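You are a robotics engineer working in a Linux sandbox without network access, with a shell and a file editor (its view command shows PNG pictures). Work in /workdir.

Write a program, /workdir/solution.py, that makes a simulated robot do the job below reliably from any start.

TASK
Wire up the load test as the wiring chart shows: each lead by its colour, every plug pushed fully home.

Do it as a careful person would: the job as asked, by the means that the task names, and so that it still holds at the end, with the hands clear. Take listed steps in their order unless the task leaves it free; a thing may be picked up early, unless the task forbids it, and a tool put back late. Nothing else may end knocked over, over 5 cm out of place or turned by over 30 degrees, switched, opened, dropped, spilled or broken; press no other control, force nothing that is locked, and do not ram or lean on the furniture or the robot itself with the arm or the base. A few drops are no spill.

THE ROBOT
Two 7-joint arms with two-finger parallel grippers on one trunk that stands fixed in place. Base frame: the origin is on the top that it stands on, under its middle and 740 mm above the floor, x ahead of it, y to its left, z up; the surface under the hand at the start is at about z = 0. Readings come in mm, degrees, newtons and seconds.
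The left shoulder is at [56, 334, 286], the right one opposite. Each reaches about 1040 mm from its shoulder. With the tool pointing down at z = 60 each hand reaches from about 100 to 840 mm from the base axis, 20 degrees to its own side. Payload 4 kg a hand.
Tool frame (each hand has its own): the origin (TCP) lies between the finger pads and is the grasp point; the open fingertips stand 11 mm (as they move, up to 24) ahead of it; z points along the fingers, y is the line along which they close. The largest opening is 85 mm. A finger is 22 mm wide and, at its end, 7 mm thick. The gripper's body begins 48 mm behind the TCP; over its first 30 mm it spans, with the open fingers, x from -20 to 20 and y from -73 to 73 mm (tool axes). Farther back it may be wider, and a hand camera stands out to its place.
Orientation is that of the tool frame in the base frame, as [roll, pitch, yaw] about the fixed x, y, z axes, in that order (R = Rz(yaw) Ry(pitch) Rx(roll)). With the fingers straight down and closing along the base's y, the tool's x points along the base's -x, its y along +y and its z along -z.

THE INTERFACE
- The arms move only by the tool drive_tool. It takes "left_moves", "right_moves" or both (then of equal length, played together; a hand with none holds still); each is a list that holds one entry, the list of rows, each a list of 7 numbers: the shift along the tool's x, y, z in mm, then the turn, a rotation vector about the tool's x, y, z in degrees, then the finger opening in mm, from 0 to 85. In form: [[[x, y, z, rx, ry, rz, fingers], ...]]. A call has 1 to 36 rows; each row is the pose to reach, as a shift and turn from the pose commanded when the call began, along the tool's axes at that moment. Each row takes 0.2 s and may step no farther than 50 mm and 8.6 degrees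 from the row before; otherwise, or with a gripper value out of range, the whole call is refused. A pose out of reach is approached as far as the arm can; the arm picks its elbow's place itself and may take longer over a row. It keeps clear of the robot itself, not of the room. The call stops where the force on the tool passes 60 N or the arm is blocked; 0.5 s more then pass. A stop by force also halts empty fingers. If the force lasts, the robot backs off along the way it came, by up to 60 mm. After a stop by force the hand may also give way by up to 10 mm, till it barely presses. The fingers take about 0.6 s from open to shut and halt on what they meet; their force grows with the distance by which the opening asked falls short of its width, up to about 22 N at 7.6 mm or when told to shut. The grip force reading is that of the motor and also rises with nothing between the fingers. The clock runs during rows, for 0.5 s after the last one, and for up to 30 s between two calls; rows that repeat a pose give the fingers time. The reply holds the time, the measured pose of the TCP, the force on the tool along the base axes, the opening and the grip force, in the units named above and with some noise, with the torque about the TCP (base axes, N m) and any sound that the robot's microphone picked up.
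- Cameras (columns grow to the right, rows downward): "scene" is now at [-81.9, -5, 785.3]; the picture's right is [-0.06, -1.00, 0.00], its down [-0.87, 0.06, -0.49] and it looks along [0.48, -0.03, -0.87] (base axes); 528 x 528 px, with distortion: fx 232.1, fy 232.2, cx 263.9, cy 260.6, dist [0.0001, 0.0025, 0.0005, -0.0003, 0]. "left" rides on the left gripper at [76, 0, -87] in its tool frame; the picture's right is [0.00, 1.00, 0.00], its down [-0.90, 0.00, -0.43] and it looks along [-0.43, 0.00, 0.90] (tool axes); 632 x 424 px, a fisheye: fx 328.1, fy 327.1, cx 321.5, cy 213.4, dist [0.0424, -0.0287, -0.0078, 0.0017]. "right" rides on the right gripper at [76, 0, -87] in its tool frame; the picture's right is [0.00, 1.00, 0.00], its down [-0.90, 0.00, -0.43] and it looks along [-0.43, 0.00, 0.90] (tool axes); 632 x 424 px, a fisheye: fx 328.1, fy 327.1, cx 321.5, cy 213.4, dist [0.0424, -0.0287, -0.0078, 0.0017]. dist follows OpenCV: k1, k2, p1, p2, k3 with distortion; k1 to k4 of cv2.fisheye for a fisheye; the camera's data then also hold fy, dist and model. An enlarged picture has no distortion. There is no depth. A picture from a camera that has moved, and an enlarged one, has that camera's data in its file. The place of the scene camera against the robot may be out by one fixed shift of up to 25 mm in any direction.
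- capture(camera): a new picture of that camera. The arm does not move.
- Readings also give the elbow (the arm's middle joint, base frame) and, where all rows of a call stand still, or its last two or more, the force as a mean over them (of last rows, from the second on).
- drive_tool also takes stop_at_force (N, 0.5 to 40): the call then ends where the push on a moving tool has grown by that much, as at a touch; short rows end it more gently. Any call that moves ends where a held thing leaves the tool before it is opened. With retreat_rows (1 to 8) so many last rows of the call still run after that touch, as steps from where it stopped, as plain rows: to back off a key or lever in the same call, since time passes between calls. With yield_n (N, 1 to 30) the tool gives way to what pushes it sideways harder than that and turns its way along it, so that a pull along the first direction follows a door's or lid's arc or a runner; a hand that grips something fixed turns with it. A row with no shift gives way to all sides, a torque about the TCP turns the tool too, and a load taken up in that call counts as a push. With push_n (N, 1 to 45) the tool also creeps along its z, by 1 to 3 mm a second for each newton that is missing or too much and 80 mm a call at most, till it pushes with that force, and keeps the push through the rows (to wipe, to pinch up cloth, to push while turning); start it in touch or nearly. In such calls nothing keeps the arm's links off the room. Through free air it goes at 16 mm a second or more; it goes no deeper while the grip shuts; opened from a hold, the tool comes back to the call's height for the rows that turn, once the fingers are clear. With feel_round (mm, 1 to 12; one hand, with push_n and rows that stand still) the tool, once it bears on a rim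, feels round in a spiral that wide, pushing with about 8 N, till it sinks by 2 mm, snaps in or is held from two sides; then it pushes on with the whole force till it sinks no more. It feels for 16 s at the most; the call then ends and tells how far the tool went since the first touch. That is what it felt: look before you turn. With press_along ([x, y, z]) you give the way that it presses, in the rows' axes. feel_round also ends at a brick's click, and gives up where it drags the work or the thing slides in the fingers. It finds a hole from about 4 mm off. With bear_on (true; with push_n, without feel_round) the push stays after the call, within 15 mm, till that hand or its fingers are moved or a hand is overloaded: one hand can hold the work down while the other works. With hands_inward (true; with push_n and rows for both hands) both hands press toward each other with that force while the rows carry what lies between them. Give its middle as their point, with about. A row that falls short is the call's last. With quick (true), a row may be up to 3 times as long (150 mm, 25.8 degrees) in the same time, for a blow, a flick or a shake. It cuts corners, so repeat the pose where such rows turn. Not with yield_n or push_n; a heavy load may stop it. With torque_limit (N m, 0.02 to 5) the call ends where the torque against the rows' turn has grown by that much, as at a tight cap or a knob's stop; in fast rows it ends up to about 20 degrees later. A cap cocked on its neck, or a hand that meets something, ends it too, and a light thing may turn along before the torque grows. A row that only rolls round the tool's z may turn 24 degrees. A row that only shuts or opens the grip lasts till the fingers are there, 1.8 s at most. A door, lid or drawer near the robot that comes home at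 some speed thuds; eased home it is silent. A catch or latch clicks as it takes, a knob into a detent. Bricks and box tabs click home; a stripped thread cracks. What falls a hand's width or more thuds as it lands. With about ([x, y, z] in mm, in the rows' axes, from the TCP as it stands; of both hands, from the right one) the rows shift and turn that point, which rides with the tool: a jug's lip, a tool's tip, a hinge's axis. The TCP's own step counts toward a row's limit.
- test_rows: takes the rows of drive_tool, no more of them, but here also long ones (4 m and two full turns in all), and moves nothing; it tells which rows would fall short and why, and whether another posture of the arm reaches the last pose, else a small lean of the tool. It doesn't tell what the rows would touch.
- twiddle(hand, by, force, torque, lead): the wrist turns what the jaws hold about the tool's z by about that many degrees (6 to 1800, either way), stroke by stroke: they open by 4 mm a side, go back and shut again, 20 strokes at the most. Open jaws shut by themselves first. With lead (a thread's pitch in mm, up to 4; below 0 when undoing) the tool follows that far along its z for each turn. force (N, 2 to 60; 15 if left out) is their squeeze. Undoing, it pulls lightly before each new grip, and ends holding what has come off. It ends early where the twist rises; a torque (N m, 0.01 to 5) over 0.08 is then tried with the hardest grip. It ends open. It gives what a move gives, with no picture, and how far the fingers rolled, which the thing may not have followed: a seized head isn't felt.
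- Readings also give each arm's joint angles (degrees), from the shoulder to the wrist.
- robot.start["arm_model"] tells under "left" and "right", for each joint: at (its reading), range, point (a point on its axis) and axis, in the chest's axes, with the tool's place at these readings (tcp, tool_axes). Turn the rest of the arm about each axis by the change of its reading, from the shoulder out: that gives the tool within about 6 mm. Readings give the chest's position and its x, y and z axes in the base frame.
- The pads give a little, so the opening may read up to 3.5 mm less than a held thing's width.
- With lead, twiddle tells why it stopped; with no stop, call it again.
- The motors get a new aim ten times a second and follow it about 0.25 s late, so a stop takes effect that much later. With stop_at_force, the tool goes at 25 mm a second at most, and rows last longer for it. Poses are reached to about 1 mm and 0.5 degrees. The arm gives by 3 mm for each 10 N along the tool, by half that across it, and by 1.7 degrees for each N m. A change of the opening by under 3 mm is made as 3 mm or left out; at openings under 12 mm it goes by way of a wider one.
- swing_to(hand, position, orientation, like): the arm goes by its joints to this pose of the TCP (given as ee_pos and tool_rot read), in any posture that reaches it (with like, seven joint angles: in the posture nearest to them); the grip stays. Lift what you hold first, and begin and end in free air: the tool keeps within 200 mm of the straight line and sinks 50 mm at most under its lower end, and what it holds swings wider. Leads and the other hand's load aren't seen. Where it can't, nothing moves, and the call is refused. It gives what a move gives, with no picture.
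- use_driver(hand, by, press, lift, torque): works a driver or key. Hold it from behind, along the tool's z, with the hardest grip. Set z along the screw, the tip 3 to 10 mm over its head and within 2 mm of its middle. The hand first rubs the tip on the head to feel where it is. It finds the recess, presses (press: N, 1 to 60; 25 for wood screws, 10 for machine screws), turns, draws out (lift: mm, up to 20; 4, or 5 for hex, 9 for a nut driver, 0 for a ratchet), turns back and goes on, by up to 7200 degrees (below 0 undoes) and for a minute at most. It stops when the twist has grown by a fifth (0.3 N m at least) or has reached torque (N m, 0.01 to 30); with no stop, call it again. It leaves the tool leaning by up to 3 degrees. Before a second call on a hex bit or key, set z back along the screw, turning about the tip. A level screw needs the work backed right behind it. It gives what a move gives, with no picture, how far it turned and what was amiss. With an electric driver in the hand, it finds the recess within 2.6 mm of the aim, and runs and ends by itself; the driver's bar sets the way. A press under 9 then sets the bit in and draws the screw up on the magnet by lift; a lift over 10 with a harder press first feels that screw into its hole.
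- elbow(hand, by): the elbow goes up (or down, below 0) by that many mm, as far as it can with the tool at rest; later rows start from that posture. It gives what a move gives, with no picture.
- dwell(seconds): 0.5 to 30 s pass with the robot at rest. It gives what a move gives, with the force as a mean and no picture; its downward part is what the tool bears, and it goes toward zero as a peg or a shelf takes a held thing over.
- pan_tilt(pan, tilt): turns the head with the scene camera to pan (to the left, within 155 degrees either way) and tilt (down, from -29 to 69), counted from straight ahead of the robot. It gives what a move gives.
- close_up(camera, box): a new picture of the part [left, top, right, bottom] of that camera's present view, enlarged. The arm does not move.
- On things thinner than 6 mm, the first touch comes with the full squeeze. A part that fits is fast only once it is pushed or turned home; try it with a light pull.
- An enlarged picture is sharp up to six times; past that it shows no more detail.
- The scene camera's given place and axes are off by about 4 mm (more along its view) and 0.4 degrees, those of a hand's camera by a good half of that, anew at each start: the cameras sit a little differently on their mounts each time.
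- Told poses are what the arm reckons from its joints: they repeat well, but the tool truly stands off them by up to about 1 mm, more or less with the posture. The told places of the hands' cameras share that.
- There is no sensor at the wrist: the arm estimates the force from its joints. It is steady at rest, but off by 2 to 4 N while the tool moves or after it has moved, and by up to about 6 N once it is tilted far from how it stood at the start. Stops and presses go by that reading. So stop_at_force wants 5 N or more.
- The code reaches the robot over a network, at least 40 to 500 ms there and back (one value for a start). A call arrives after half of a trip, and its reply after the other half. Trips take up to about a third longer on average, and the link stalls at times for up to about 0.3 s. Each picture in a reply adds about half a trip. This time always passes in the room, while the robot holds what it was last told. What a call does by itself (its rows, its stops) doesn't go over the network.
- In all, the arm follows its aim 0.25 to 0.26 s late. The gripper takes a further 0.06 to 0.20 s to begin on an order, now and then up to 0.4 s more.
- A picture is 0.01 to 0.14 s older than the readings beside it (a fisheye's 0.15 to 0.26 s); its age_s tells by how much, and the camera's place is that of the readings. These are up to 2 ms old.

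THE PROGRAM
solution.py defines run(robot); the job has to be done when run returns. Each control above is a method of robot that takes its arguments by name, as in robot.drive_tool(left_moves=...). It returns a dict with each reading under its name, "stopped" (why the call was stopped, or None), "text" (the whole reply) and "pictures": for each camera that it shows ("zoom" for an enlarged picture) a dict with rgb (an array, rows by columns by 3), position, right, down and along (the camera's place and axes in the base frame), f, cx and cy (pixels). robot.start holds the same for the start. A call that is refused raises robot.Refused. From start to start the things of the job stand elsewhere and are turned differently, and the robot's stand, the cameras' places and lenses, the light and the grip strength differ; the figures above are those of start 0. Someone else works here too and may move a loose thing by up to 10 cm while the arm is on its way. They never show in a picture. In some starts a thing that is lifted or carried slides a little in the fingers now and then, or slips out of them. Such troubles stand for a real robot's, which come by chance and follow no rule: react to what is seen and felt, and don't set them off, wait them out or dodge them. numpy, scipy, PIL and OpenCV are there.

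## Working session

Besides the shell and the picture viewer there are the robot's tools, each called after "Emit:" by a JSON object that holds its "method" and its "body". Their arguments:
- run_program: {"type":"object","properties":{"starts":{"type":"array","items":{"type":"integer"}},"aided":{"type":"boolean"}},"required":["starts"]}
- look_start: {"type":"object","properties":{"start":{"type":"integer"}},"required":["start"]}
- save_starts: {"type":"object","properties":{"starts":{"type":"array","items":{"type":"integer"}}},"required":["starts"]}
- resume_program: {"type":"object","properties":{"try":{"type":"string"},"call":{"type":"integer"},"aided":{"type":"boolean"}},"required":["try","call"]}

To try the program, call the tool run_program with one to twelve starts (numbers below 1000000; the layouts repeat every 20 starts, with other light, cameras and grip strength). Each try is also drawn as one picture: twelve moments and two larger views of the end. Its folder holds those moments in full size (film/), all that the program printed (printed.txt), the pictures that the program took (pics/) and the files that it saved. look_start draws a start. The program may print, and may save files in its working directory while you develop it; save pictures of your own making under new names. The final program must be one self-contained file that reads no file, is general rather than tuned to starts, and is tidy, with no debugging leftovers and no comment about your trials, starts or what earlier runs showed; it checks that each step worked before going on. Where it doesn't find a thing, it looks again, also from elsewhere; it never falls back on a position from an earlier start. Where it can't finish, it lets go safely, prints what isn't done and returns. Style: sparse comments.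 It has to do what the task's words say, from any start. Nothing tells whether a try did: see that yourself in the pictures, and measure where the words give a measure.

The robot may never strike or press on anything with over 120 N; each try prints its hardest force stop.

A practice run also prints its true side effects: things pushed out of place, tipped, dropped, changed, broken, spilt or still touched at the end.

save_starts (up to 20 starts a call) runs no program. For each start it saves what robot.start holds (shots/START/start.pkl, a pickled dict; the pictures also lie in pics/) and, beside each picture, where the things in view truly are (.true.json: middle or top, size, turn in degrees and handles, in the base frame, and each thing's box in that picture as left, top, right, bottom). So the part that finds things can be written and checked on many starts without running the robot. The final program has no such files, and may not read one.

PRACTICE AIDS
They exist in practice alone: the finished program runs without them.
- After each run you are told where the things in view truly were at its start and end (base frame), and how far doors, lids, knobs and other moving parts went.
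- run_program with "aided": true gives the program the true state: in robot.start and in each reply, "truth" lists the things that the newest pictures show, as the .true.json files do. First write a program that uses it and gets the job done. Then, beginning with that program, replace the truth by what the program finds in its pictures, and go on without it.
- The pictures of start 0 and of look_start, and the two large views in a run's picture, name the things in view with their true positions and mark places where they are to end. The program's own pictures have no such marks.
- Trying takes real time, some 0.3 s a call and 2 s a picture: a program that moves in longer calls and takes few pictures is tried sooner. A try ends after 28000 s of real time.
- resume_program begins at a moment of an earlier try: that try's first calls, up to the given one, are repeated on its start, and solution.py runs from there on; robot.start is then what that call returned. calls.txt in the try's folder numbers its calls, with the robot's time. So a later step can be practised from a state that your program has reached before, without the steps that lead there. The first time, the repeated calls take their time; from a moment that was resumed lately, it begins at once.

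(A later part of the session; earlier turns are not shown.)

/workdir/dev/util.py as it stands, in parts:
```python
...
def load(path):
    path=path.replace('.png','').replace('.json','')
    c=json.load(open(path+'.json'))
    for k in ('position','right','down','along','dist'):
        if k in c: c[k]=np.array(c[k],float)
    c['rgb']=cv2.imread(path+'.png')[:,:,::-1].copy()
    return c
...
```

View /workdir/dev/v.png

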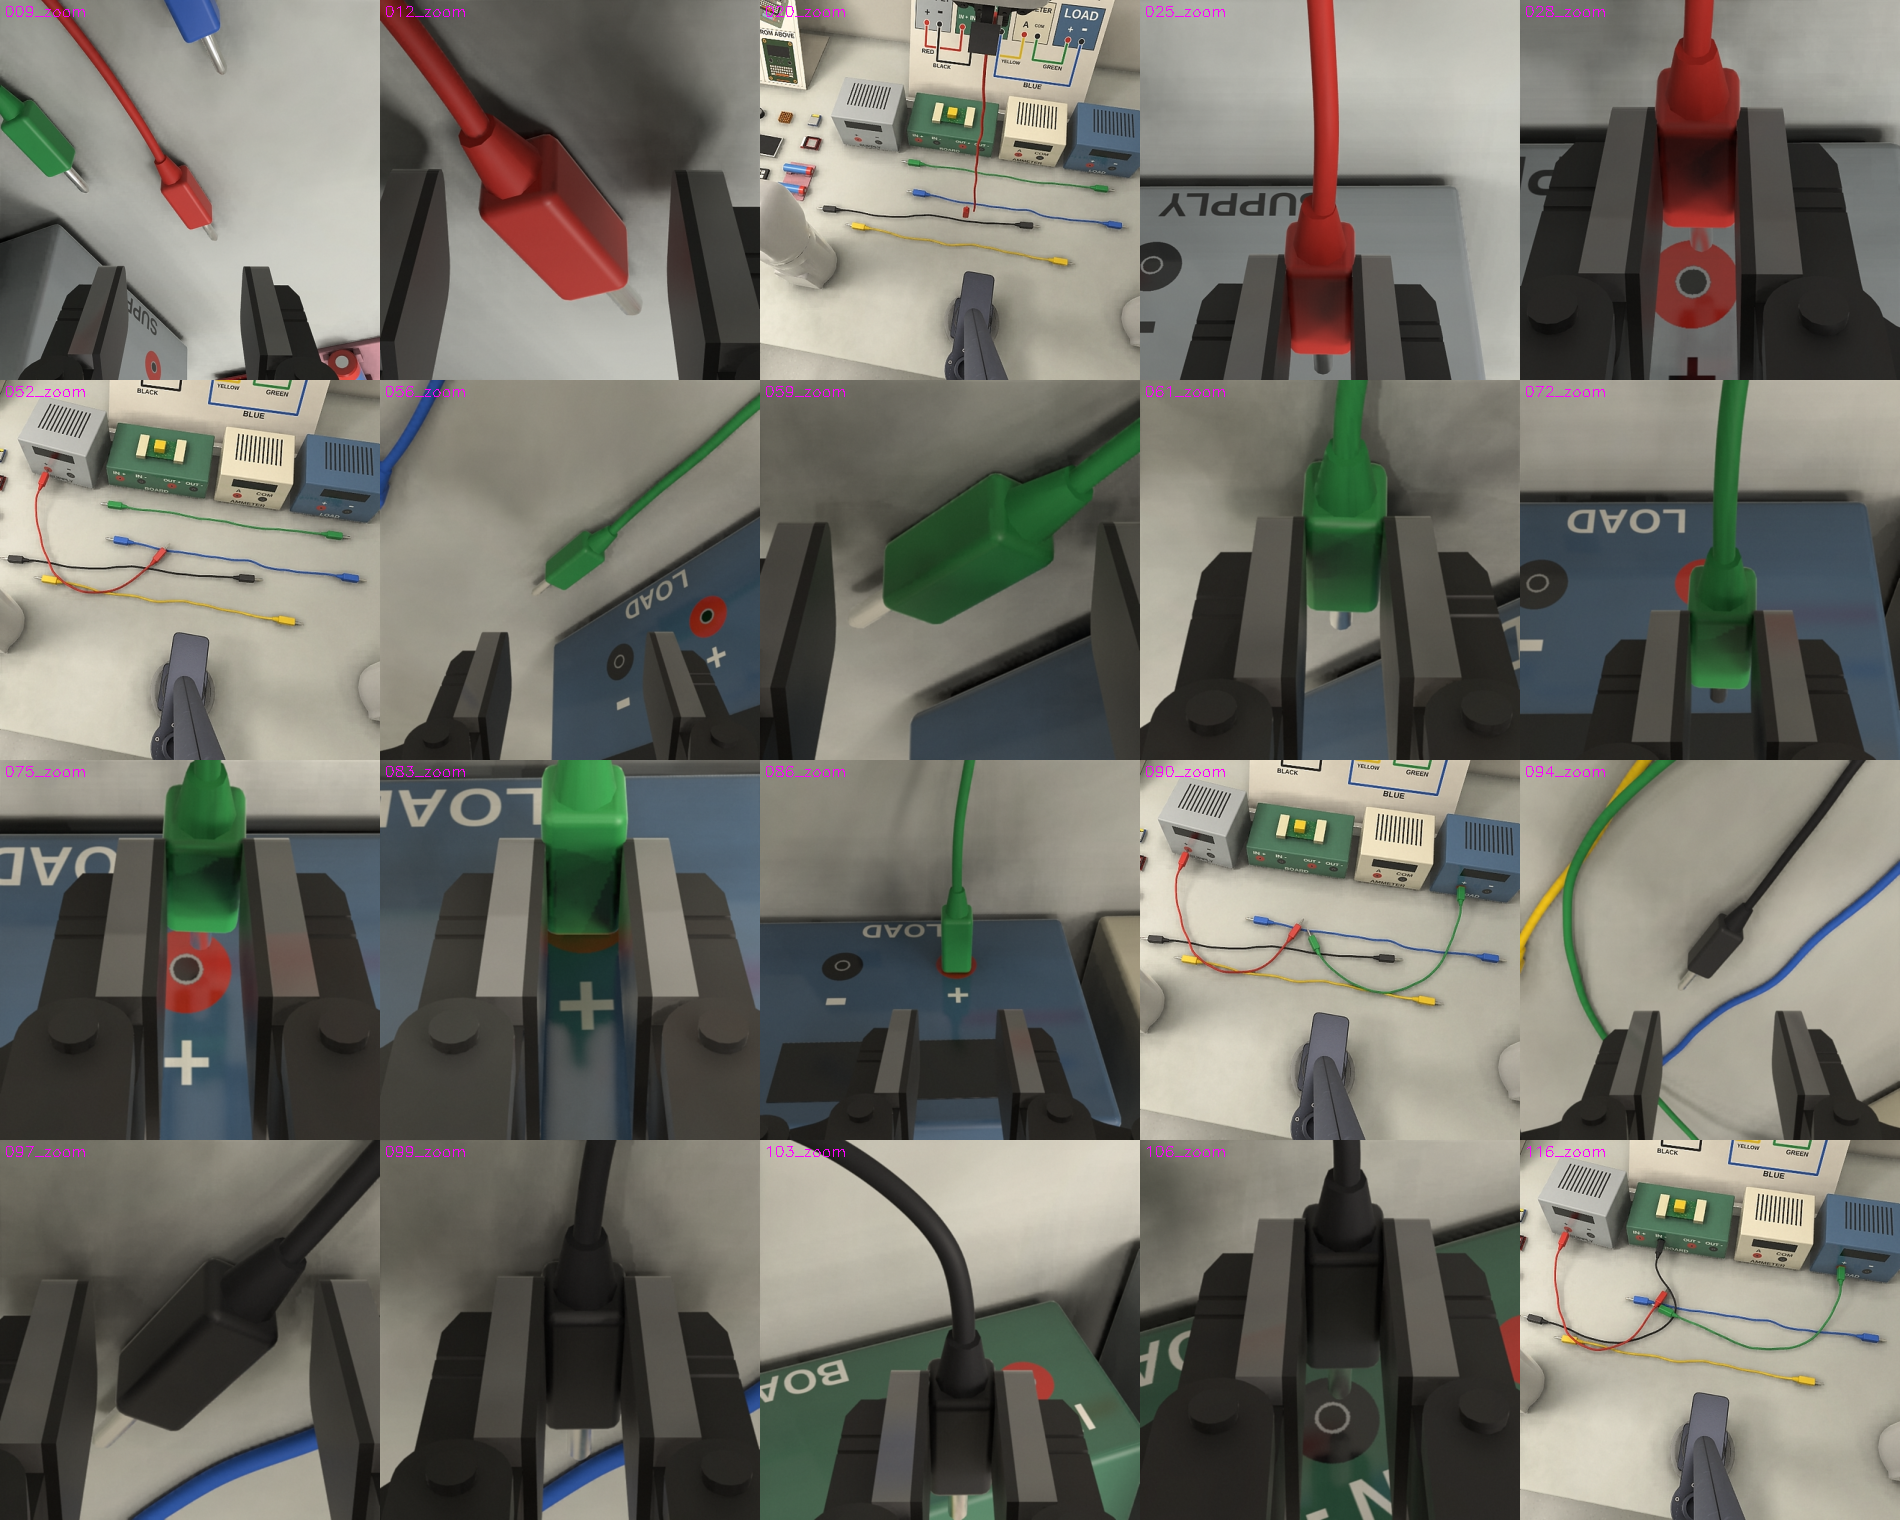

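```bash
cd /workdir; ls; ls dev runs; cat dev/util.py; cat dev/t2.py; cat dev/exp3.py
```

```text
dev
pics
runs
shots
solution.py
start0
dev:
__pycache__
cat.py
exp1.py
exp2.py
exp3.py
m0.png
m1.png
m2.png
m3.png
mont.py
t1.py
t2.py
util.py
v.png

runs:
002_start1
003_start0
004_start0
005_start20
005_start21
005_start22
005_start23
005_start24
005_start25
005_start26
005_start27
005_start28
005_start29
005_start30
005_start31
006_start2
import json, cv2, numpy as np
def load(path):
    path=path.replace('.png','').replace('.json','')
    c=json.load(open(path+'.json'))
    for k in ('position','right','down','along','dist'):
        if k in c: c[k]=np.array(c[k],float)
    c['rgb']=cv2.imread(path+'.png')[:,:,::-1].copy()
    return c
def project(c,P):
    d=np.asarray(P,float)-c['position']
    x,y,z=d@c['right'],d@c['down'],d@c['along']
    a,b=x/z,y/z; m=c.get('model')
    if m=='fisheye':
        r=np.hypot(x,y)+1e-9; t=np.arctan2(r,z); k=c['dist']
        s=t*(1+k[0]*t**2+k[1]*t**4+k[2]*t**6+k[3]*t**8)/r; a,b=x*s,y*s
    elif m=='radial':
        k=c['dist']; r2=a*a+b*b; s=1+k[0]*r2+k[1]*r2**2+k[4]*r2**3
        a,b=a*s+2*k[2]*a*b+k[3]*(r2+2*a*a), b*s+k[2]*(r2+2*b*b)+2*k[3]*a*b
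    return np.stack([c['f']*a+c['cx'],c.get('fy',c['f'])*b+c['cy']],-1)
def warp(c,o,u,v,nu,nv,step):
    j,i=np.meshgrid(np.arange(nu),np.arange(nv))
    P=np.array(o,float)+j[...,None]*step*np.array(u,float)+i[...,None]*step*np.array(v,float)
    q=project(c,P).astype(np.float32)
    return cv2.remap(c['rgb'],q[...,0],q[...,1],cv2.INTER_CUBIC)
def save(p,im): cv2.imwrite(p,np.ascontiguousarray(im[:,:,::-1]))
import pickle, numpy as np
from scipy.spatial.transform import Rotation as Rot
UP=np.array([0,0,1.])
def unit(v): return v/np.linalg.norm(v)
def turn(a,b,axis): return np.degrees(np.arctan2(np.cross(a,b)@axis,a@b))
def wrap(a): return (a+180)%360-180
S=np.array([60,330,285.]); A,B,C=420.8,314.4,309.6
def posture(side,p,R,swing):
    M=np.array([1,side,1.]); z=R[:,2]*M; y=-R[:,1]*M if side<0 else R[:,1]
    W=p*M-C*z; D=np.linalg.norm(W-S); e=(W-S)/D
    n=unit(UP-e*e[2]); t=(A*A-B*B+D*D)/(2*D); s=np.radians(swing)
    E=S+t*e+np.sqrt(max(A*A-t*t,1))*(np.cos(s)*n+np.sin(s)*np.cross(n,e))
    u,f=unit(E-S),unit(W-E); k4=unit(np.cross(u,f)); k6=unit(np.cross(f,z)); k2=unit(np.cross(UP,u))
    q=np.array([-np.degrees(np.arctan2(u[1],u[0])),turn(UP,u,k2),turn(k2,k4,u),turn(u,f,k4),turn(k4,k6,f),turn(f,z,k6),wrap(turn(k6,y,z)+180)])
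    return q,E*M
def swing_of(side,p,R,E):
    M=np.array([1,side,1.]); W=(p-C*R[:,2])*M; e=unit(W-S); n=unit(UP-e*e[2]); v=E*M-S
    return np.degrees(np.arctan2(v@np.cross(n,e),v@n))
if __name__=='__main__':
  for s in range(0,20,2):
    d=pickle.load(open(f'shots/{s}/start.pkl','rb'))
    for h,side in (('left',1),('right',-1)):
        p=np.array(d[h+'_ee_pos']); R=Rot.from_euler('xyz',d[h+'_tool_rot'],degrees=True).as_matrix()
        sw=swing_of(side,p,R,np.array(d[h+'_elbow'])); q,E=posture(side,p,R,sw)
        print(h,round(sw),d[h+'_joint angles'],q.round(0),(E-d[h+'_elbow']).round(0))
import sys; sys.path.insert(0,'/workdir/dev')
from exp1 import *
from t2 import posture, swing_of, wrap, C
SIDE={'left':1,'right':-1}
class B2(B):
    def rep(s,h,tag,p=None):
        t=s.st; extra=[l for l in t['text'].split('\n') if not l.startswith(('clock','left_','right_','chest','head','left joints','right joints'))]
        pp,R=s.pose(h)
        print(f"{t['clock']:.1f} [{time.time()-s.t0:.0f}] {tag} {h[0]}",None if p is None else np.round(pp-p,1),t[h+'_ee_pos'],'F',t[h+'_wrist_force'],'g',t[h+'_finger_gap'],'q',np.round(t[h+'_joint angles']).astype(int),'sw',round(swing_of(SIDE[h],pp,R,np.array(t[h+'_elbow']))),extra,flush=True)
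    def swing(s,h,p,R,sw=0,tag='swing'):
        q,E=posture(SIDE[h],np.array(p,float),R,sw)
        if abs(q[0])>100: q[0]=wrap(q[0]+180); q[1]*=-1; q[2]=wrap(q[2]+180)
        print('like',q.round())
        try:
            s.st=s.r.swing_to(hand=h,position=[float(v) for v in p],orientation=[float(v) for v in Rot.from_matrix(R).as_euler('xyz',degrees=True)],like=[float(v) for v in q]); s.rep(h,tag,p)
        except s.r.Refused as e: print('refused',e)
    def park(s,h):
        R=tool(25*SIDE[h],30); s.swing(h,np.array([280,330*SIDE[h],760])+C*R[:,2],R,0,'park')
    def look(s): s.r.close_up(camera='scene',box=[170,170,400,400])
def job(b,h,plug,sock,tilt,delta,land,sw,low=2,roll=0,hang=True,gap=32):
    c,a=plug; c=np.array([c[0],c[1],6.]); a+=delta
    tip=np.array([-1.5,0,low+11*np.sin(np.radians(tilt))-6]); off=tip-24*tool(0,tilt)[:,2]
    R=tool(a,tilt); p=c+Rz(a)@off
    b.swing(h,p+[0,0,200],R,sw)
    b.go(h,p-70*R[:,2],R,gap,tag='over')
    b.r.close_up(camera=h,box=[200,80,440,320])
    b.go(h,p,R,gap,v=15,hold=2,tag='down')
    b.r.close_up(camera=h,box=[255,190,385,320])
    b.go(h,p,R,0,tag='shut')
    b.r.close_up(camera=h,box=[255,190,385,320])
    b.go(h,p-40*R[:,2],R,0,v=20,tag='lift')
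    R=tool(0,tilt,roll); home=np.array(sock)-[14,0,0]+Rx(roll)@off
    if hang:
        R0=tool(0,tilt)
        b.go(h,[land[0]+60,land[1],470],R0,0,v=30,w=6,tag='hang')
        b.st=b.r.dwell(seconds=1); b.plugs('red'); b.r.close_up(camera='scene',box=[130,130,400,400])
        b.go(h,[land[0]+60,land[1],410],R0,0,v=15,w=6,tag='touch'); b.plugs('red')
    b.go(h,home+[-45,0,50],R,0,v=25,w=6,tag='carry'); b.plugs('red')
    b.r.close_up(camera=h,box=[240,140,400,300])
    b.go(h,home+[-26,0,0],R,0,v=15,hold=2,tag='pre')
    b.go(h,home+[-26,0,0],R,0,v=15,hold=2,tag='pre')
    b.r.close_up(camera=h,box=[255,210,385,340])
    return home,R
def away(b,h):
    p,R=b.pose(h)
    b.go(h,p,R,22,tag='open',hold=2)
    b.go(h,p-60*R[:,2],R,22,v=20,tag='away'); b.r.close_up(camera=h,box=[200,80,440,320])
    b.go(h,p-60*R[:,2]+[0,0,120],R,22,tag='up'); b.park(h); b.look()
def press(b,h,n,rows=5,**kw):
    p,R=b.pose(h)
    b.st=b.r.drive_tool(**{h+'_moves':[[[0,0,0,0,0,0,0]]*rows]},push_n=n,press_along=[float(v) for v in R.T@[1,0,0]],**kw); b.rep(h,f'press{n}')
def run(robot):
    b=B2(robot)
    for h in SIDE:
        p,R=b.pose(h); b.go(h,[min(p[0],420),p[1],420],R,32,tag='up'); b.park(h)
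    h='right'; P=b.plugs('red')
    home,R=job(b,h,max(P,key=lambda q:q[0][1]),[345.6,312,36],22,-25,(220,40),25)
    b.go(h,home+[-6,0,0],R,0,v=4,hold=0,tag='enter',stop_at_force=8); b.plugs('red')
    for k in range(3): press(b,h,24); b.plugs('red')
    p,R=b.pose(h)
    b.go(h,p+[-12,0,0],R,0,v=2,hold=0,tag='pull',stop_at_force=8); b.plugs('red')
    b.go(h,b.pose(h)[0]+[-12,0,0],R,0,v=2,hold=0,tag='pull',stop_at_force=20); b.plugs('red')
    for k in range(2): press(b,h,24); b.plugs('red')
    away(b,h)
    h='left'; P=b.plugs('green')
    home,R=job(b,h,min(P,key=lambda q:q[0][1]),[368,-211+2.5,36+2.5],28,40,(250,60),15,low=4.2,gap=38)
    b.go(h,home+[-6,0,0],R,0,v=4,hold=0,tag='enter',stop_at_force=8); b.plugs('red')
    b.r.close_up(camera=h,box=[255,210,385,340])
    press(b,h,24,feel_round=4); b.plugs('red')
    b.r.close_up(camera=h,box=[255,210,385,340])
    away(b,h)
    h='left'; P=b.plugs('black')
    home,R=job(b,h,min(P,key=lambda q:q[0][1]),[368,135,36],18,30,(250,60),15,hang=False,roll=20)
    b.go(h,home+[12,0,0],R,0,v=3,hold=0,tag='enter',stop_at_force=26); b.plugs('red')
    away(b,h)
```

```bash
cd /workdir; cat dev/exp1.py; cat dev/cat.py; ls shots/0 shots/0/pics; cat shots/0/pics/000_scene.true.json | head -c 5000; cat shots/0/pics/000_scene.json
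```

```text
import numpy as np, pickle, os, time
from scipy.spatial.transform import Rotation as Rot, Slerp
UP=np.array([0,0,1.])
def rot_of(rpy): return Rot.from_euler('xyz', rpy, degrees=True).as_matrix()
def Rz(a): return Rot.from_euler('z',a,degrees=True).as_matrix()
def Rx(a): return Rot.from_euler('x',a,degrees=True).as_matrix()
def tool(head, tilt, roll=0):
    t=np.radians(tilt)
    z=np.array([np.sin(t),0,-np.cos(t)]); x=np.array([-np.cos(t),0,-np.sin(t)])
    return Rz(head)@Rx(roll)@np.column_stack([x,np.cross(z,x),z])
class B:
    def __init__(s,robot): s.r=robot; s.st=robot.start; s.t0=time.time()
    def pose(s,h): return np.array(s.st[h+'_ee_pos']),rot_of(s.st[h+'_tool_rot'])
    def go(s,h,p,R,g,v=40,w=8,hold=1,tag='',**kw):
        p0,R0=s.pose(h)
        d=R0.T@(np.array(p)-p0); rv=Rot.from_matrix(R0.T@R).as_rotvec(degrees=True)
        n=int(max(np.linalg.norm(d)/v,np.linalg.norm(rv)/w))+1
        rows=[[*map(float,d*k/n),*map(float,rv*k/n),g] for k in range(1,n+1)]
        rows+=[rows[-1]]*hold
        s.st=s.r.drive_tool(**{h+'_moves':[rows]},**kw); s.rep(h,tag,p)
    def rep(s,h,tag,p=None):
        t=s.st; extra=[l for l in t['text'].split('\n') if not l.startswith(('clock','left_','right_','chest','head','left joints','right joints'))]
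        print(f"{t['clock']:.1f} [{time.time()-s.t0:.0f}] {tag} {h} want",None if p is None else np.round(p,1),'at',t[h+'_ee_pos'],t[h+'_tool_rot'],'F',t[h+'_wrist_force'],'gap',t[h+'_finger_gap'],t[h+'_grip_force'],'q',t[h+'_joint angles'],t['stopped'],extra,flush=True)
    def plugs(s,c):
        T=s.r.capture(camera='scene')['truth']
        if isinstance(T,dict): T=T['things']
        print([(t['name'],t['centre']) for t in T if 'lead' not in t['name']])
        ends=[np.array(x) for t in T if t['name']==c+' test lead' for x in t['corners']]
        out=[]
        for t in T:
            if t['name']==c+' plug':
                p=np.array(t['centre']); e=min(ends,key=lambda e:abs(np.linalg.norm(e-p)-25))
                a=np.degrees(np.arctan2(*(p-e)[1::-1])); out.append((p-3*Rz(a)[:,0],a))
        return out
def job(b,h,plug,sock,tilt,roll=0):
    c,a=plug; c=np.array([c[0],c[1],6.])
    tip=np.array([-1.5,0,2+11*np.sin(np.radians(tilt))-6]); off=tip-24*tool(0,tilt)[:,2]
    R=tool(a,tilt); p=c+Rz(a)@off
    b.go(h,p+[0,0,90],R,28,tag='over')
    b.r.capture(camera=h)
    b.go(h,p+[0,0,25],R,28,tag='near')
    b.go(h,p,R,28,v=10,tag='down')
    b.go(h,p,R,0,tag='shut')
    b.r.close_up(camera=h,box=[240,230,400,390])
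    b.go(h,p+[0,0,50],R,0,v=20,tag='lift')
    b.r.close_up(camera=h,box=[240,230,400,390])
    R=tool(0,tilt,roll); home=np.array(sock)-[14,0,0]+Rx(roll)@off
    b.go(h,home+[-50,0,20],R,0,v=30,w=6,tag='carry')
    b.go(h,home+[-22,0,0],R,0,v=15,tag='pre')
    b.go(h,home+[-22,0,0],R,0,v=15,tag='pre')
    b.r.close_up(camera=h,box=[240,230,400,390]); b.r.capture(camera=h)
    for k in range(8):
        b.go(h,b.pose(h)[0]+[3.5,0,0],R,0,v=2,hold=2,tag='in')
        if b.st[h+'_wrist_force'][0]<-28: break
    b.r.close_up(camera=h,box=[240,230,400,390])
    b.go(h,b.pose(h)[0],b.pose(h)[1],22,tag='open',hold=2)
    b.go(h,home+[-10,0,0]-60*R[:,2],R,22,v=20,tag='away')
    b.r.capture(camera=h)
def run(robot):
    b=B(robot)
    b.go('left',[420,420,500],tool(0,0),60,tag='park')
    P=b.plugs('red'); print(P)
    job(b,'right',max(P,key=lambda q:q[0][1]),[368,309,36],18)
    b.go('right',[380,0,300],tool(0,0),60,tag='park')
    b.go('right',[420,-400,500],tool(0,0),60,tag='park')
    robot.close_up(camera='scene',box=[150,200,350,350])
    P=b.plugs('red'); print(P)
    b.go('left',[380,0,300],tool(0,0),60,tag='unpark')
    job(b,'left',min(P,key=lambda q:q[0][1]),[368,177,36],18,10)
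    b.go('left',[420,100,300],tool(0,0),60,tag='park')
    b.go('left',[420,420,500],tool(0,0),60,tag='park')
    robot.close_up(camera='scene',box=[150,200,350,350])
    P=b.plugs('red'); print(P)
import sys, cv2, numpy as np
out=sys.argv[1]; cols=int(sys.argv[2]); H=int(sys.argv[3])
ims=[]
for f in sys.argv[4:]:
    im=cv2.imread(f); s=H/im.shape[0]; im=cv2.resize(im,None,fx=s,fy=s,interpolation=cv2.INTER_AREA if s<1 else cv2.INTER_CUBIC)[:H]
    if im.shape[0]<H: im=np.pad(im,((0,H-im.shape[0]),(0,0),(0,0)))
    cv2.putText(im,f.split('/')[-1][:-4],(4,16),0,0.5,(255,0,255),1); ims.append(im)
rows=[np.hstack(ims[i:i+cols]) for i in range(0,len(ims),cols)]
W=max(r.shape[1] for r in rows)
cv2.imwrite(out,np.vstack([np.pad(r,((0,0),(0,W-r.shape[1]),(0,0))) for r in rows]))
shots/0:
pics
start.pkl

shots/0/pics:
000_left.json
000_left.png
000_left.true.json
000_right.json
000_right.png
000_right.true.json
000_scene.json
000_scene.png
000_scene.true.json
{"time_s": 0.0, "things": [{"name": "red test lead", "centre": [301.0, 82.0, 3.0], "corners": [[300.0, -108.0, 7.0], [300.0, -108.0, 7.0], [310.0, 272.0, 6.0], [310.0, 272.0, 6.0]], "top_z": 7.0, "box": [185, 268, 287, 274]}, {"name": "red plug", "centre": [312.0, 297.0, 6.0], "size": [12.0, 12.0, 54.0], "yaw": 144.0, "tilt": 90, "foot_top_z": [0.0, 12.0], "box": [170, 270, 185, 274]}, {"name": "red plug", "centre": [299.0, -133.0, 6.0], "size": [12.0, 12.0, 54.0], "yaw": -93.0, "tilt": 89, "foot_top_z": [0.0, 13.0], "box": [287, 266, 301, 270]}, {"name": "black test lead", "centre": [175.0, 86.0, 3.0], "corners": [[149.0, 273.0, 6.0], [222.0, -98.0, 6.0], [222.0, -98.0, 6.0], [149.0, 273.0, 6.0]], "top_z": 6.0, "box": [179, 287, 287, 315]}, {"name": "black plug", "centre": [144.0, 297.0, 6.0], "size": [12.0, 12.0, 54.0], "yaw":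 -158.0, "tilt": 90, "foot_top_z": [0.0, 12.0], "box": [163, 314, 180, 320]}, {"name": "black plug", "centre": [229.0, -122.0, 6.0], "size": [12.0, 12.0, 54.0], "yaw": -49.0, "tilt": 90, "foot_top_z": [0.0, 12.0], "box": [287, 283, 301, 289]}, {"name": "yellow test lead", "centre": [161.0, -71.0, 2.0], "corners": [[125.0, 114.0, 6.0], [203.0, -255.0, 6.0], [203.0, -255.0, 6.0], [125.0, 114.0, 6.0]], "top_z": 6.0, "box": [227, 290, 331, 320]}, {"name": "yellow plug", "centre": [119.0, 138.0, 6.0], "size": [12.0, 12.0, 54.0], "yaw": -148.0, "tilt": 90, "foot_top_z": [0.0, 12.0], "box": [211, 318, 227, 324]}, {"name": "yellow plug", "centre": [207.0, -279.0, 6.0], "size": [12.0, 12.0, 54.0], "yaw": -84.0, "tilt": 90, "foot_top_z": [0.0, 12.0], "box": [331, 287, 346, 292]}, {"name": "green test lead", "centre": [310.0, 12.0, 2.0], "corners": [[290.0, -176.0, 6.0], [290.0, -176.0, 6.0], [324.0, 201.0, 6.0], [324.0, 201.0, 6.0]], "top_z": 6.0, "box": [204, 266, 306, 271]}, {"name": "green plug", "centre": [326.0, 226.0, 6.0], "size": [12.0, 12.0, 54.0], "yaw": 62.0, "tilt": 90, "foot_top_z": [0.0, 12.0], "box": [190, 265, 204, 270]}, {"name": "green plug", "centre": [291.0, -201.0, 6.0], "size": [12.0, 12.0, 54.0], "yaw": -161.0, "tilt": 90, "foot_top_z": [0.0, 12.0], "box": [305, 266, 320, 271]}, {"name": "blue test lead", "centre": [207.0, 27.0, 3.0], "corners": [[148.0, -153.0, 6.0], [148.0, -153.0, 6.0], [258.0, 209.0, 6.0], [258.0, 209.0, 6.0]], "top_z": 6.0, "box": [201, 283, 305, 308]}, {"name": "blue plug", "centre": [264.0, 233.0, 6.0], "size": [12.0, 12.0, 54.0], "yaw": 45.0, "tilt": 90, "foot_top_z": [0.0, 12.0], "box": [187, 280, 201, 286]}, {"name": "blue plug", "centre": [143.0, -178.0, 6.0], "size": [12.0, 12.0, 54.0], "yaw": -108.0, "tilt": 90, "foot_top_z": [0.0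, 12.0], "box": [305, 305, 322, 311]}, {"name": "dummy load", "centre": [423.0, -235.0, 55.0], "size": [150.0, 110.0, 110.0], "yaw": -90.0, "tilt": 0, "foot_top_z": [0.0, 110.0], "box": [296, 210, 345, 252]}]}{"position": [-81.9, -5.0, 785.3], "right": [-0.0642, -0.9979, 0.0], "down": [-0.8725, 0.0561, -0.4855], "along": [0.4844, -0.0312, -0.8743], "f": 232.1, "cx": 263.9, "cy": 260.6, "fy": 232.2, "dist": [0.0001, 0.0025, 0.0005, -0.0003, 0], "model": "radial", "age_s": 0.107}
```

```bash
cd /workdir; ls runs/005_start20 runs/005_start20/pics; cat dev/exp2.py; python dev/cat.py dev/m0.png 3 528 runs/005_start20/pics/010_scene.png runs/005_start20/pics/011_zoom.png runs/005_start20/pics/012_zoom.png runs/005_start20/pics/013_zoom.png runs/005_start20/pics/003_zoom.png runs/005_start20/pics/005_zoom.png
```

```text
runs/005_start20:
calls.txt
film
film.png
pics
printed.txt
solution.py
truth.json
truth2.json

runs/005_start20/pics:
000_left.json
000_left.png
000_right.json
000_right.png
000_scene.json
000_scene.png
002_left.json
002_left.png
003_zoom.json
003_zoom.png
004_right.json
004_right.png
005_zoom.json
005_zoom.png
008_zoom.json
008_zoom.png
009_zoom.json
009_zoom.png
010_scene.json
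010_scene.png
011_zoom.json
011_zoom.png
012_zoom.json
012_zoom.png
013_zoom.json
013_zoom.png
import sys; sys.path.insert(0,'/workdir/dev')
from exp1 import *
from util import project
import json
def box(cam,pts):
    q=project(cam,np.array(pts,float)); lo,hi=q.min(0),q.max(0); c=(lo+hi)/2; s=(hi-lo).max()/2
    return [int(c[0]-s),int(c[1]-s),int(c[0]+s),int(c[1]+s)]
def both(b,T,g):
    rows={}; n=1; D={}
    for h,(p,R) in T.items():
        p0,R0=b.pose(h); d=R0.T@(np.array(p)-p0); rv=Rot.from_matrix(R0.T@R).as_rotvec(degrees=True)
        n=max(n,int(max(np.linalg.norm(d)/45,np.linalg.norm(rv)/8))+1); D[h]=d,rv
    for h,(d,rv) in D.items():
        r=[[*map(float,d*k/n),*map(float,rv*k/n),g] for k in range(1,n+1)]; rows[h+'_moves']=[r+[r[-1]]]
    b.st=b.r.drive_tool(**rows)
    for h in T: b.rep(h,'both',T[h][0]); print(b.st[h+'_elbow'])
def park(h):
    s=1 if h=='left' else -1; R=tool(-10*s,40)
    return np.array([270,390*s,780])+309.5*R[:,2],R
def run(robot):
    b=B(robot)
    json.dump(robot.start['truth'],open('truth.json','w'))
    both(b,{'left':([330,170,230],tool(0,10)),'right':([330,-120,230],tool(0,10))},85)
    for h in ('left','right'):
        robot.capture(camera=h); robot.close_up(camera=h,box=[110,0,530,420])
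    both(b,{h:park(h) for h in ('left','right')},85)
    for h in ('left','right'):
        robot.close_up(camera=h,box=[160,104,480,424])
    r=robot.capture(camera='scene'); cam=r['pictures']['scene']; json.dump(r['truth'],open('truth2.json','w'))
    robot.close_up(camera='scene',box=box(cam,[[x,y,z] for x,z in ((0,0),(480,120)) for y in (-30,440)]))
    robot.close_up(camera='scene',box=box(cam,[[x,y,z] for x,z in ((0,0),(480,120)) for y in (-460,30)]))
    robot.close_up(camera='scene',box=box(cam,[[x,y,z] for x,z in ((480,50),(600,330)) for y in (-320,300)]))
```

View /workdir/dev/m0.png

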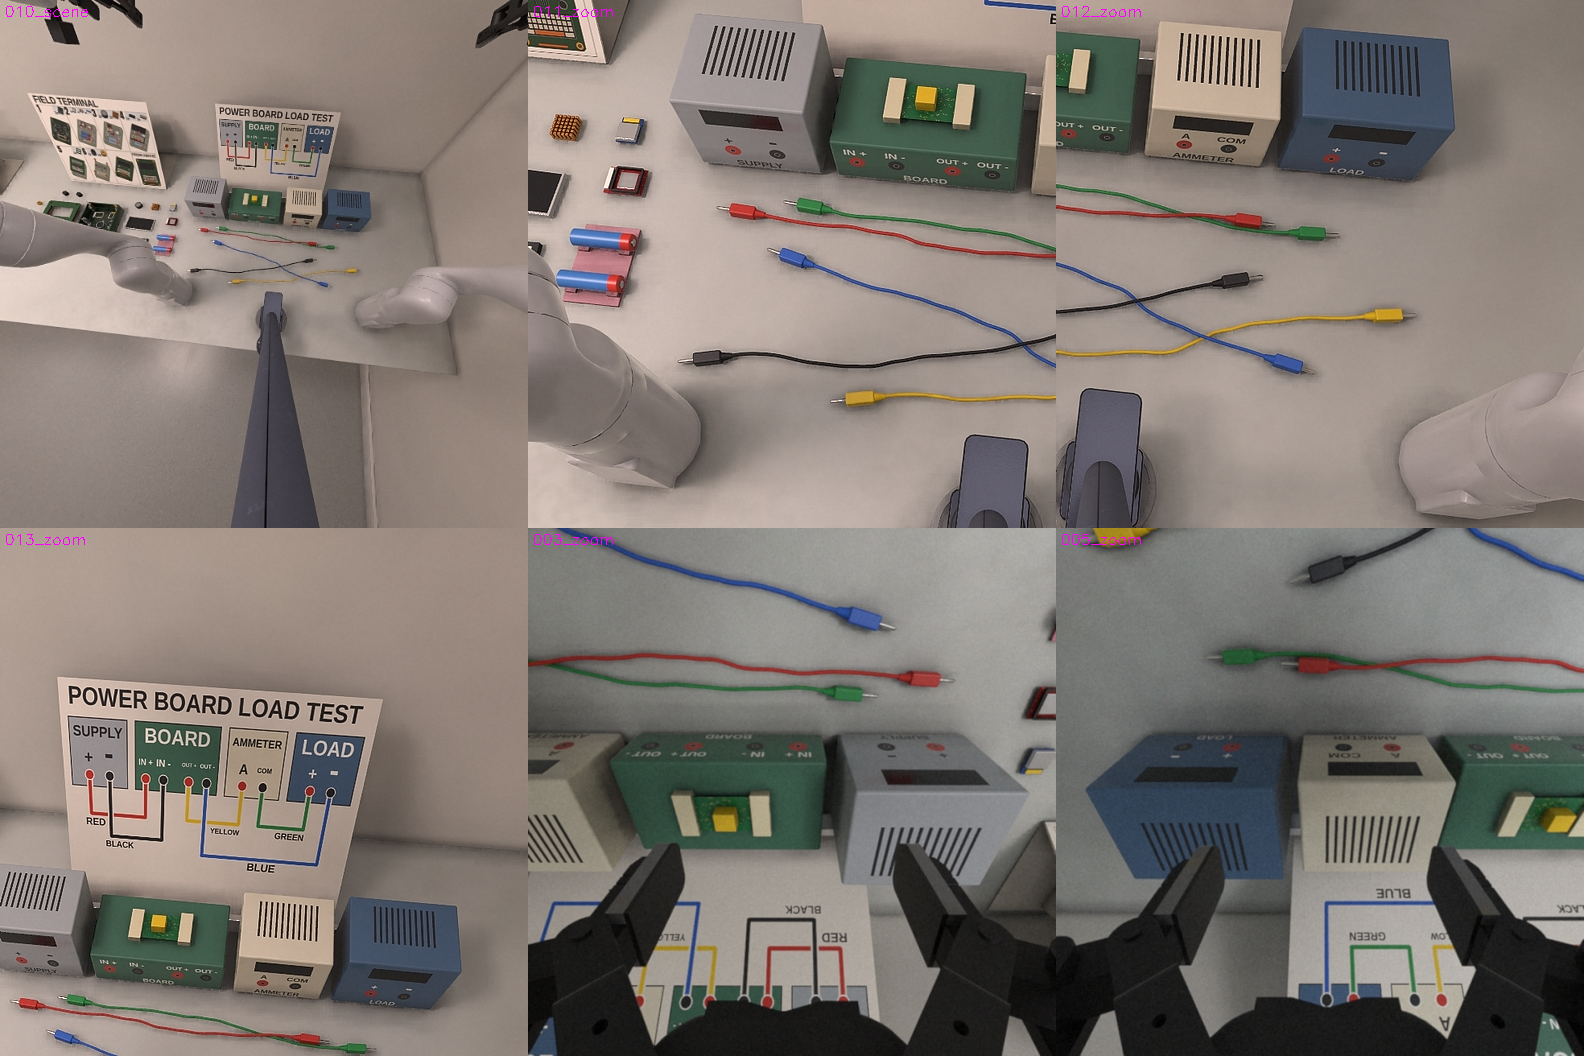

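```bash
cd /workdir; python dev/cat.py dev/m0.png 4 400 runs/005_start{20,21,22,23,24,25,26,27,28,29,30,31}/pics/011_zoom.png; ls runs/006_start2/pics | grep png | tr '\n' ' '; ls runs/004_start0/pics | grep png | tr '\n' ' '; python - <<'E'
import json,numpy as np
for s in range(20):
    T=json.load(open(f'shots/{s}/pics/000_scene.true.json'))['things']
    u=[t for t in T if 'plug' not in t['name'] and 'lead' not in t['name']]
    print(s,[(t['name'][:6],t['centre'][:2]) for t in u],' '.join(t['name'][:3]+'(%d,%d)'%tuple(t['centre'][:2]) for t in T if 'plug' in t['name']))
E
```

```text
000_left.png 000_right.png 000_scene.png 006_scene.png 009_zoom.png 012_zoom.png 014_zoom.png 019_scene.png 020_zoom.png 022_scene.png 024_scene.png 025_zoom.png 028_zoom.png 031_scene.png 033_scene.png 035_scene.png 037_scene.png 039_scene.png 041_scene.png 043_scene.png 045_scene.png 048_zoom.png 052_zoom.png 053_scene.png 056_zoom.png 059_zoom.png 061_zoom.png 066_scene.png 067_zoom.png 069_scene.png 071_scene.png 072_zoom.png 075_zoom.png 078_scene.png 079_zoom.png 082_scene.png 083_zoom.png 086_zoom.png 090_zoom.png 091_scene.png 094_zoom.png 097_zoom.png 099_zoom.png 102_scene.png 103_zoom.png 106_zoom.png 109_scene.png 112_zoom.png 116_zoom.png 000_left.png 000_right.png 000_scene.png 002_scene.png 004_right.png 009_zoom.png 011_zoom.png 016_zoom.png 017_right.png 028_zoom.png 032_right.png 036_zoom.png 037_scene.png 041_left.png 045_zoom.png 048_zoom.png 053_zoom.png 054_left.png 065_zoom.png 068_left.png 072_zoom.png 073_scene.png 0 [('dummy ', [423.0, -235.0])] red(312,297) red(299,-133) bla(144,297) bla(229,-122) yel(119,138) yel(207,-279) gre(326,226) gre(291,-201) blu(264,233) blu(143,-178)
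1 [('dummy ', [423.0, -235.0])] red(338,289) red(333,-141) bla(262,315) bla(232,-114) yel(148,229) yel(183,-199) gre(315,218) gre(298,-211) blu(259,128) blu(338,-294)
2 [('bench ', [401.0, 288.0])] red(287,232) red(290,-198) bla(180,337) bla(216,-91) yel(152,265) yel(149,-165) gre(324,181) gre(330,-249) blu(250,154) blu(248,-276)
3 [('bench ', [423.0, 285.0])] red(250,318) red(270,-112) bla(180,315) bla(213,-114) yel(157,222) yel(188,-207) gre(305,223) gre(327,-206) blu(299,145) blu(301,-285)
4 [('bench ', [423.0, -77.0])] red(283,318) red(347,-106) bla(209,306) bla(202,-124) yel(166,184) yel(168,-245) gre(335,225) gre(301,-201) blu(273,124) blu(240,-305)
5 [('bench ', [423.0, -77.0])] red(240,351) red(280,-77) bla(205,308) bla(171,-110) yel(168,124) yel(215,-302) gre(312,274) gre(318,-156) blu(248,185) blu(168,-237)
6 [('dummy ', [423.0, -285.0])] red(287,288) red(297,-142) bla(222,158) bla(285,-267) yel(195,254) yel(118,-169) gre(331,164) gre(322,-265) blu(242,68) blu(326,-354)
7 [('dummy ', [423.0, -335.0])] red(274,237) red(298,-192) bla(143,191) bla(206,-234) yel(198,-9) yel(296,-410) gre(315,96) gre(340,-333) blu(252,75) blu(234,-355)
8 [('bench ', [373.0, -27.0])] red(223,373) red(244,-57) bla(125,330) bla(140,-99) yel(145,188) yel(93,-238) gre(259,213) gre(281,-216) blu(258,292) blu(223,-134)
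9 [('dummy ', [354.0, -288.0])] red(256,292) red(245,-138) bla(143,242) bla(152,-187) yel(184,257) yel(107,-157) gre(273,147) gre(269,-283) blu(191,136) blu(186,-294)
10 [('bench ', [423.0, 285.0])] red(303,295) red(272,-133) bla(261,293) bla(167,-127) yel(173,195) yel(139,-233) gre(318,169) gre(331,-260) blu(257,194) blu(230,-234)
11 [('bench ', [423.0, 285.0])] red(210,342) red(289,-69) bla(142,266) bla(218,-157) yel(208,127) yel(206,-300) gre(340,186) gre(290,-241) blu(258,225) blu(256,-198)
12 [('bench ', [423.0, -77.0])] red(308,347) red(339,-81) bla(134,316) bla(213,-104) yel(188,198) yel(176,-232) gre(315,180) gre(324,-250) blu(251,279) blu(251,-151)
13 [('bench ', [408.0, 335.0])] red(265,369) red(279,-61) bla(222,362) bla(221,-68) yel(182,290) yel(113,-134) gre(315,283) gre(311,-147) blu(258,259) blu(255,-171)
14 [('dummy ', [423.0, -335.0])] red(316,192) red(255,-233) bla(183,212) bla(173,-217) yel(161,86) yel(200,-341) gre(339,80) gre(334,-350) blu(256,16) blu(296,-409)
15 [('bench ', [373.0, -27.0])] red(255,335) red(230,-94) bla(207,371) bla(164,-57) yel(96,162) yel(179,-260) gre(263,251) gre(241,-178) blu(162,351) blu(83,-71)
16 [('bench ', [423.0, -27.0])] red(329,371) red(266,-54) bla(228,339) bla(121,-78) yel(178,329) yel(69,-87) gre(245,261) gre(300,-157) blu(236,237) blu(259,-192)
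17 [('bench ', [373.0, -127.0])] red(251,226) red(253,-204) bla(155,232) bla(177,-197) yel(9,253) yel(133,-159) gre(278,100) gre(260,-330) blu(197,119) blu(135,-303)
18 [('bench ', [423.0, -77.0])] red(331,271) red(292,-145) bla(158,302) bla(206,-125) yel(106,241) yel(164,-185) gre(298,175) gre(335,-245) blu(173,227) blu(231,-199)
19 [('dummy ', [423.0, -335.0])] red(277,217) red(293,-213) bla(334,184) bla(339,-246) yel(180,54) yel(134,-374) gre(322,92) gre(334,-338) blu(189,144) blu(245,-283)[ WARN:0@0.069] global loadsave.cpp:275 findDecoder imread_('runs/005_start22/pics/011_zoom.png'): can't open/read file: check file path/integrity
Traceback (most recent call last):
  File "/workdir/dev/cat.py", line 5, in <module>
    im=cv2.imread(f); s=H/im.shape[0]; im=cv2.resize(im,None,fx=s,fy=s,interpolation=cv2.INTER_AREA if s<1 else cv2.INTER_CUBIC)[:H]
                          ^^^^^^^^
AttributeError: 'NoneType' object has no attribute 'shape'
```

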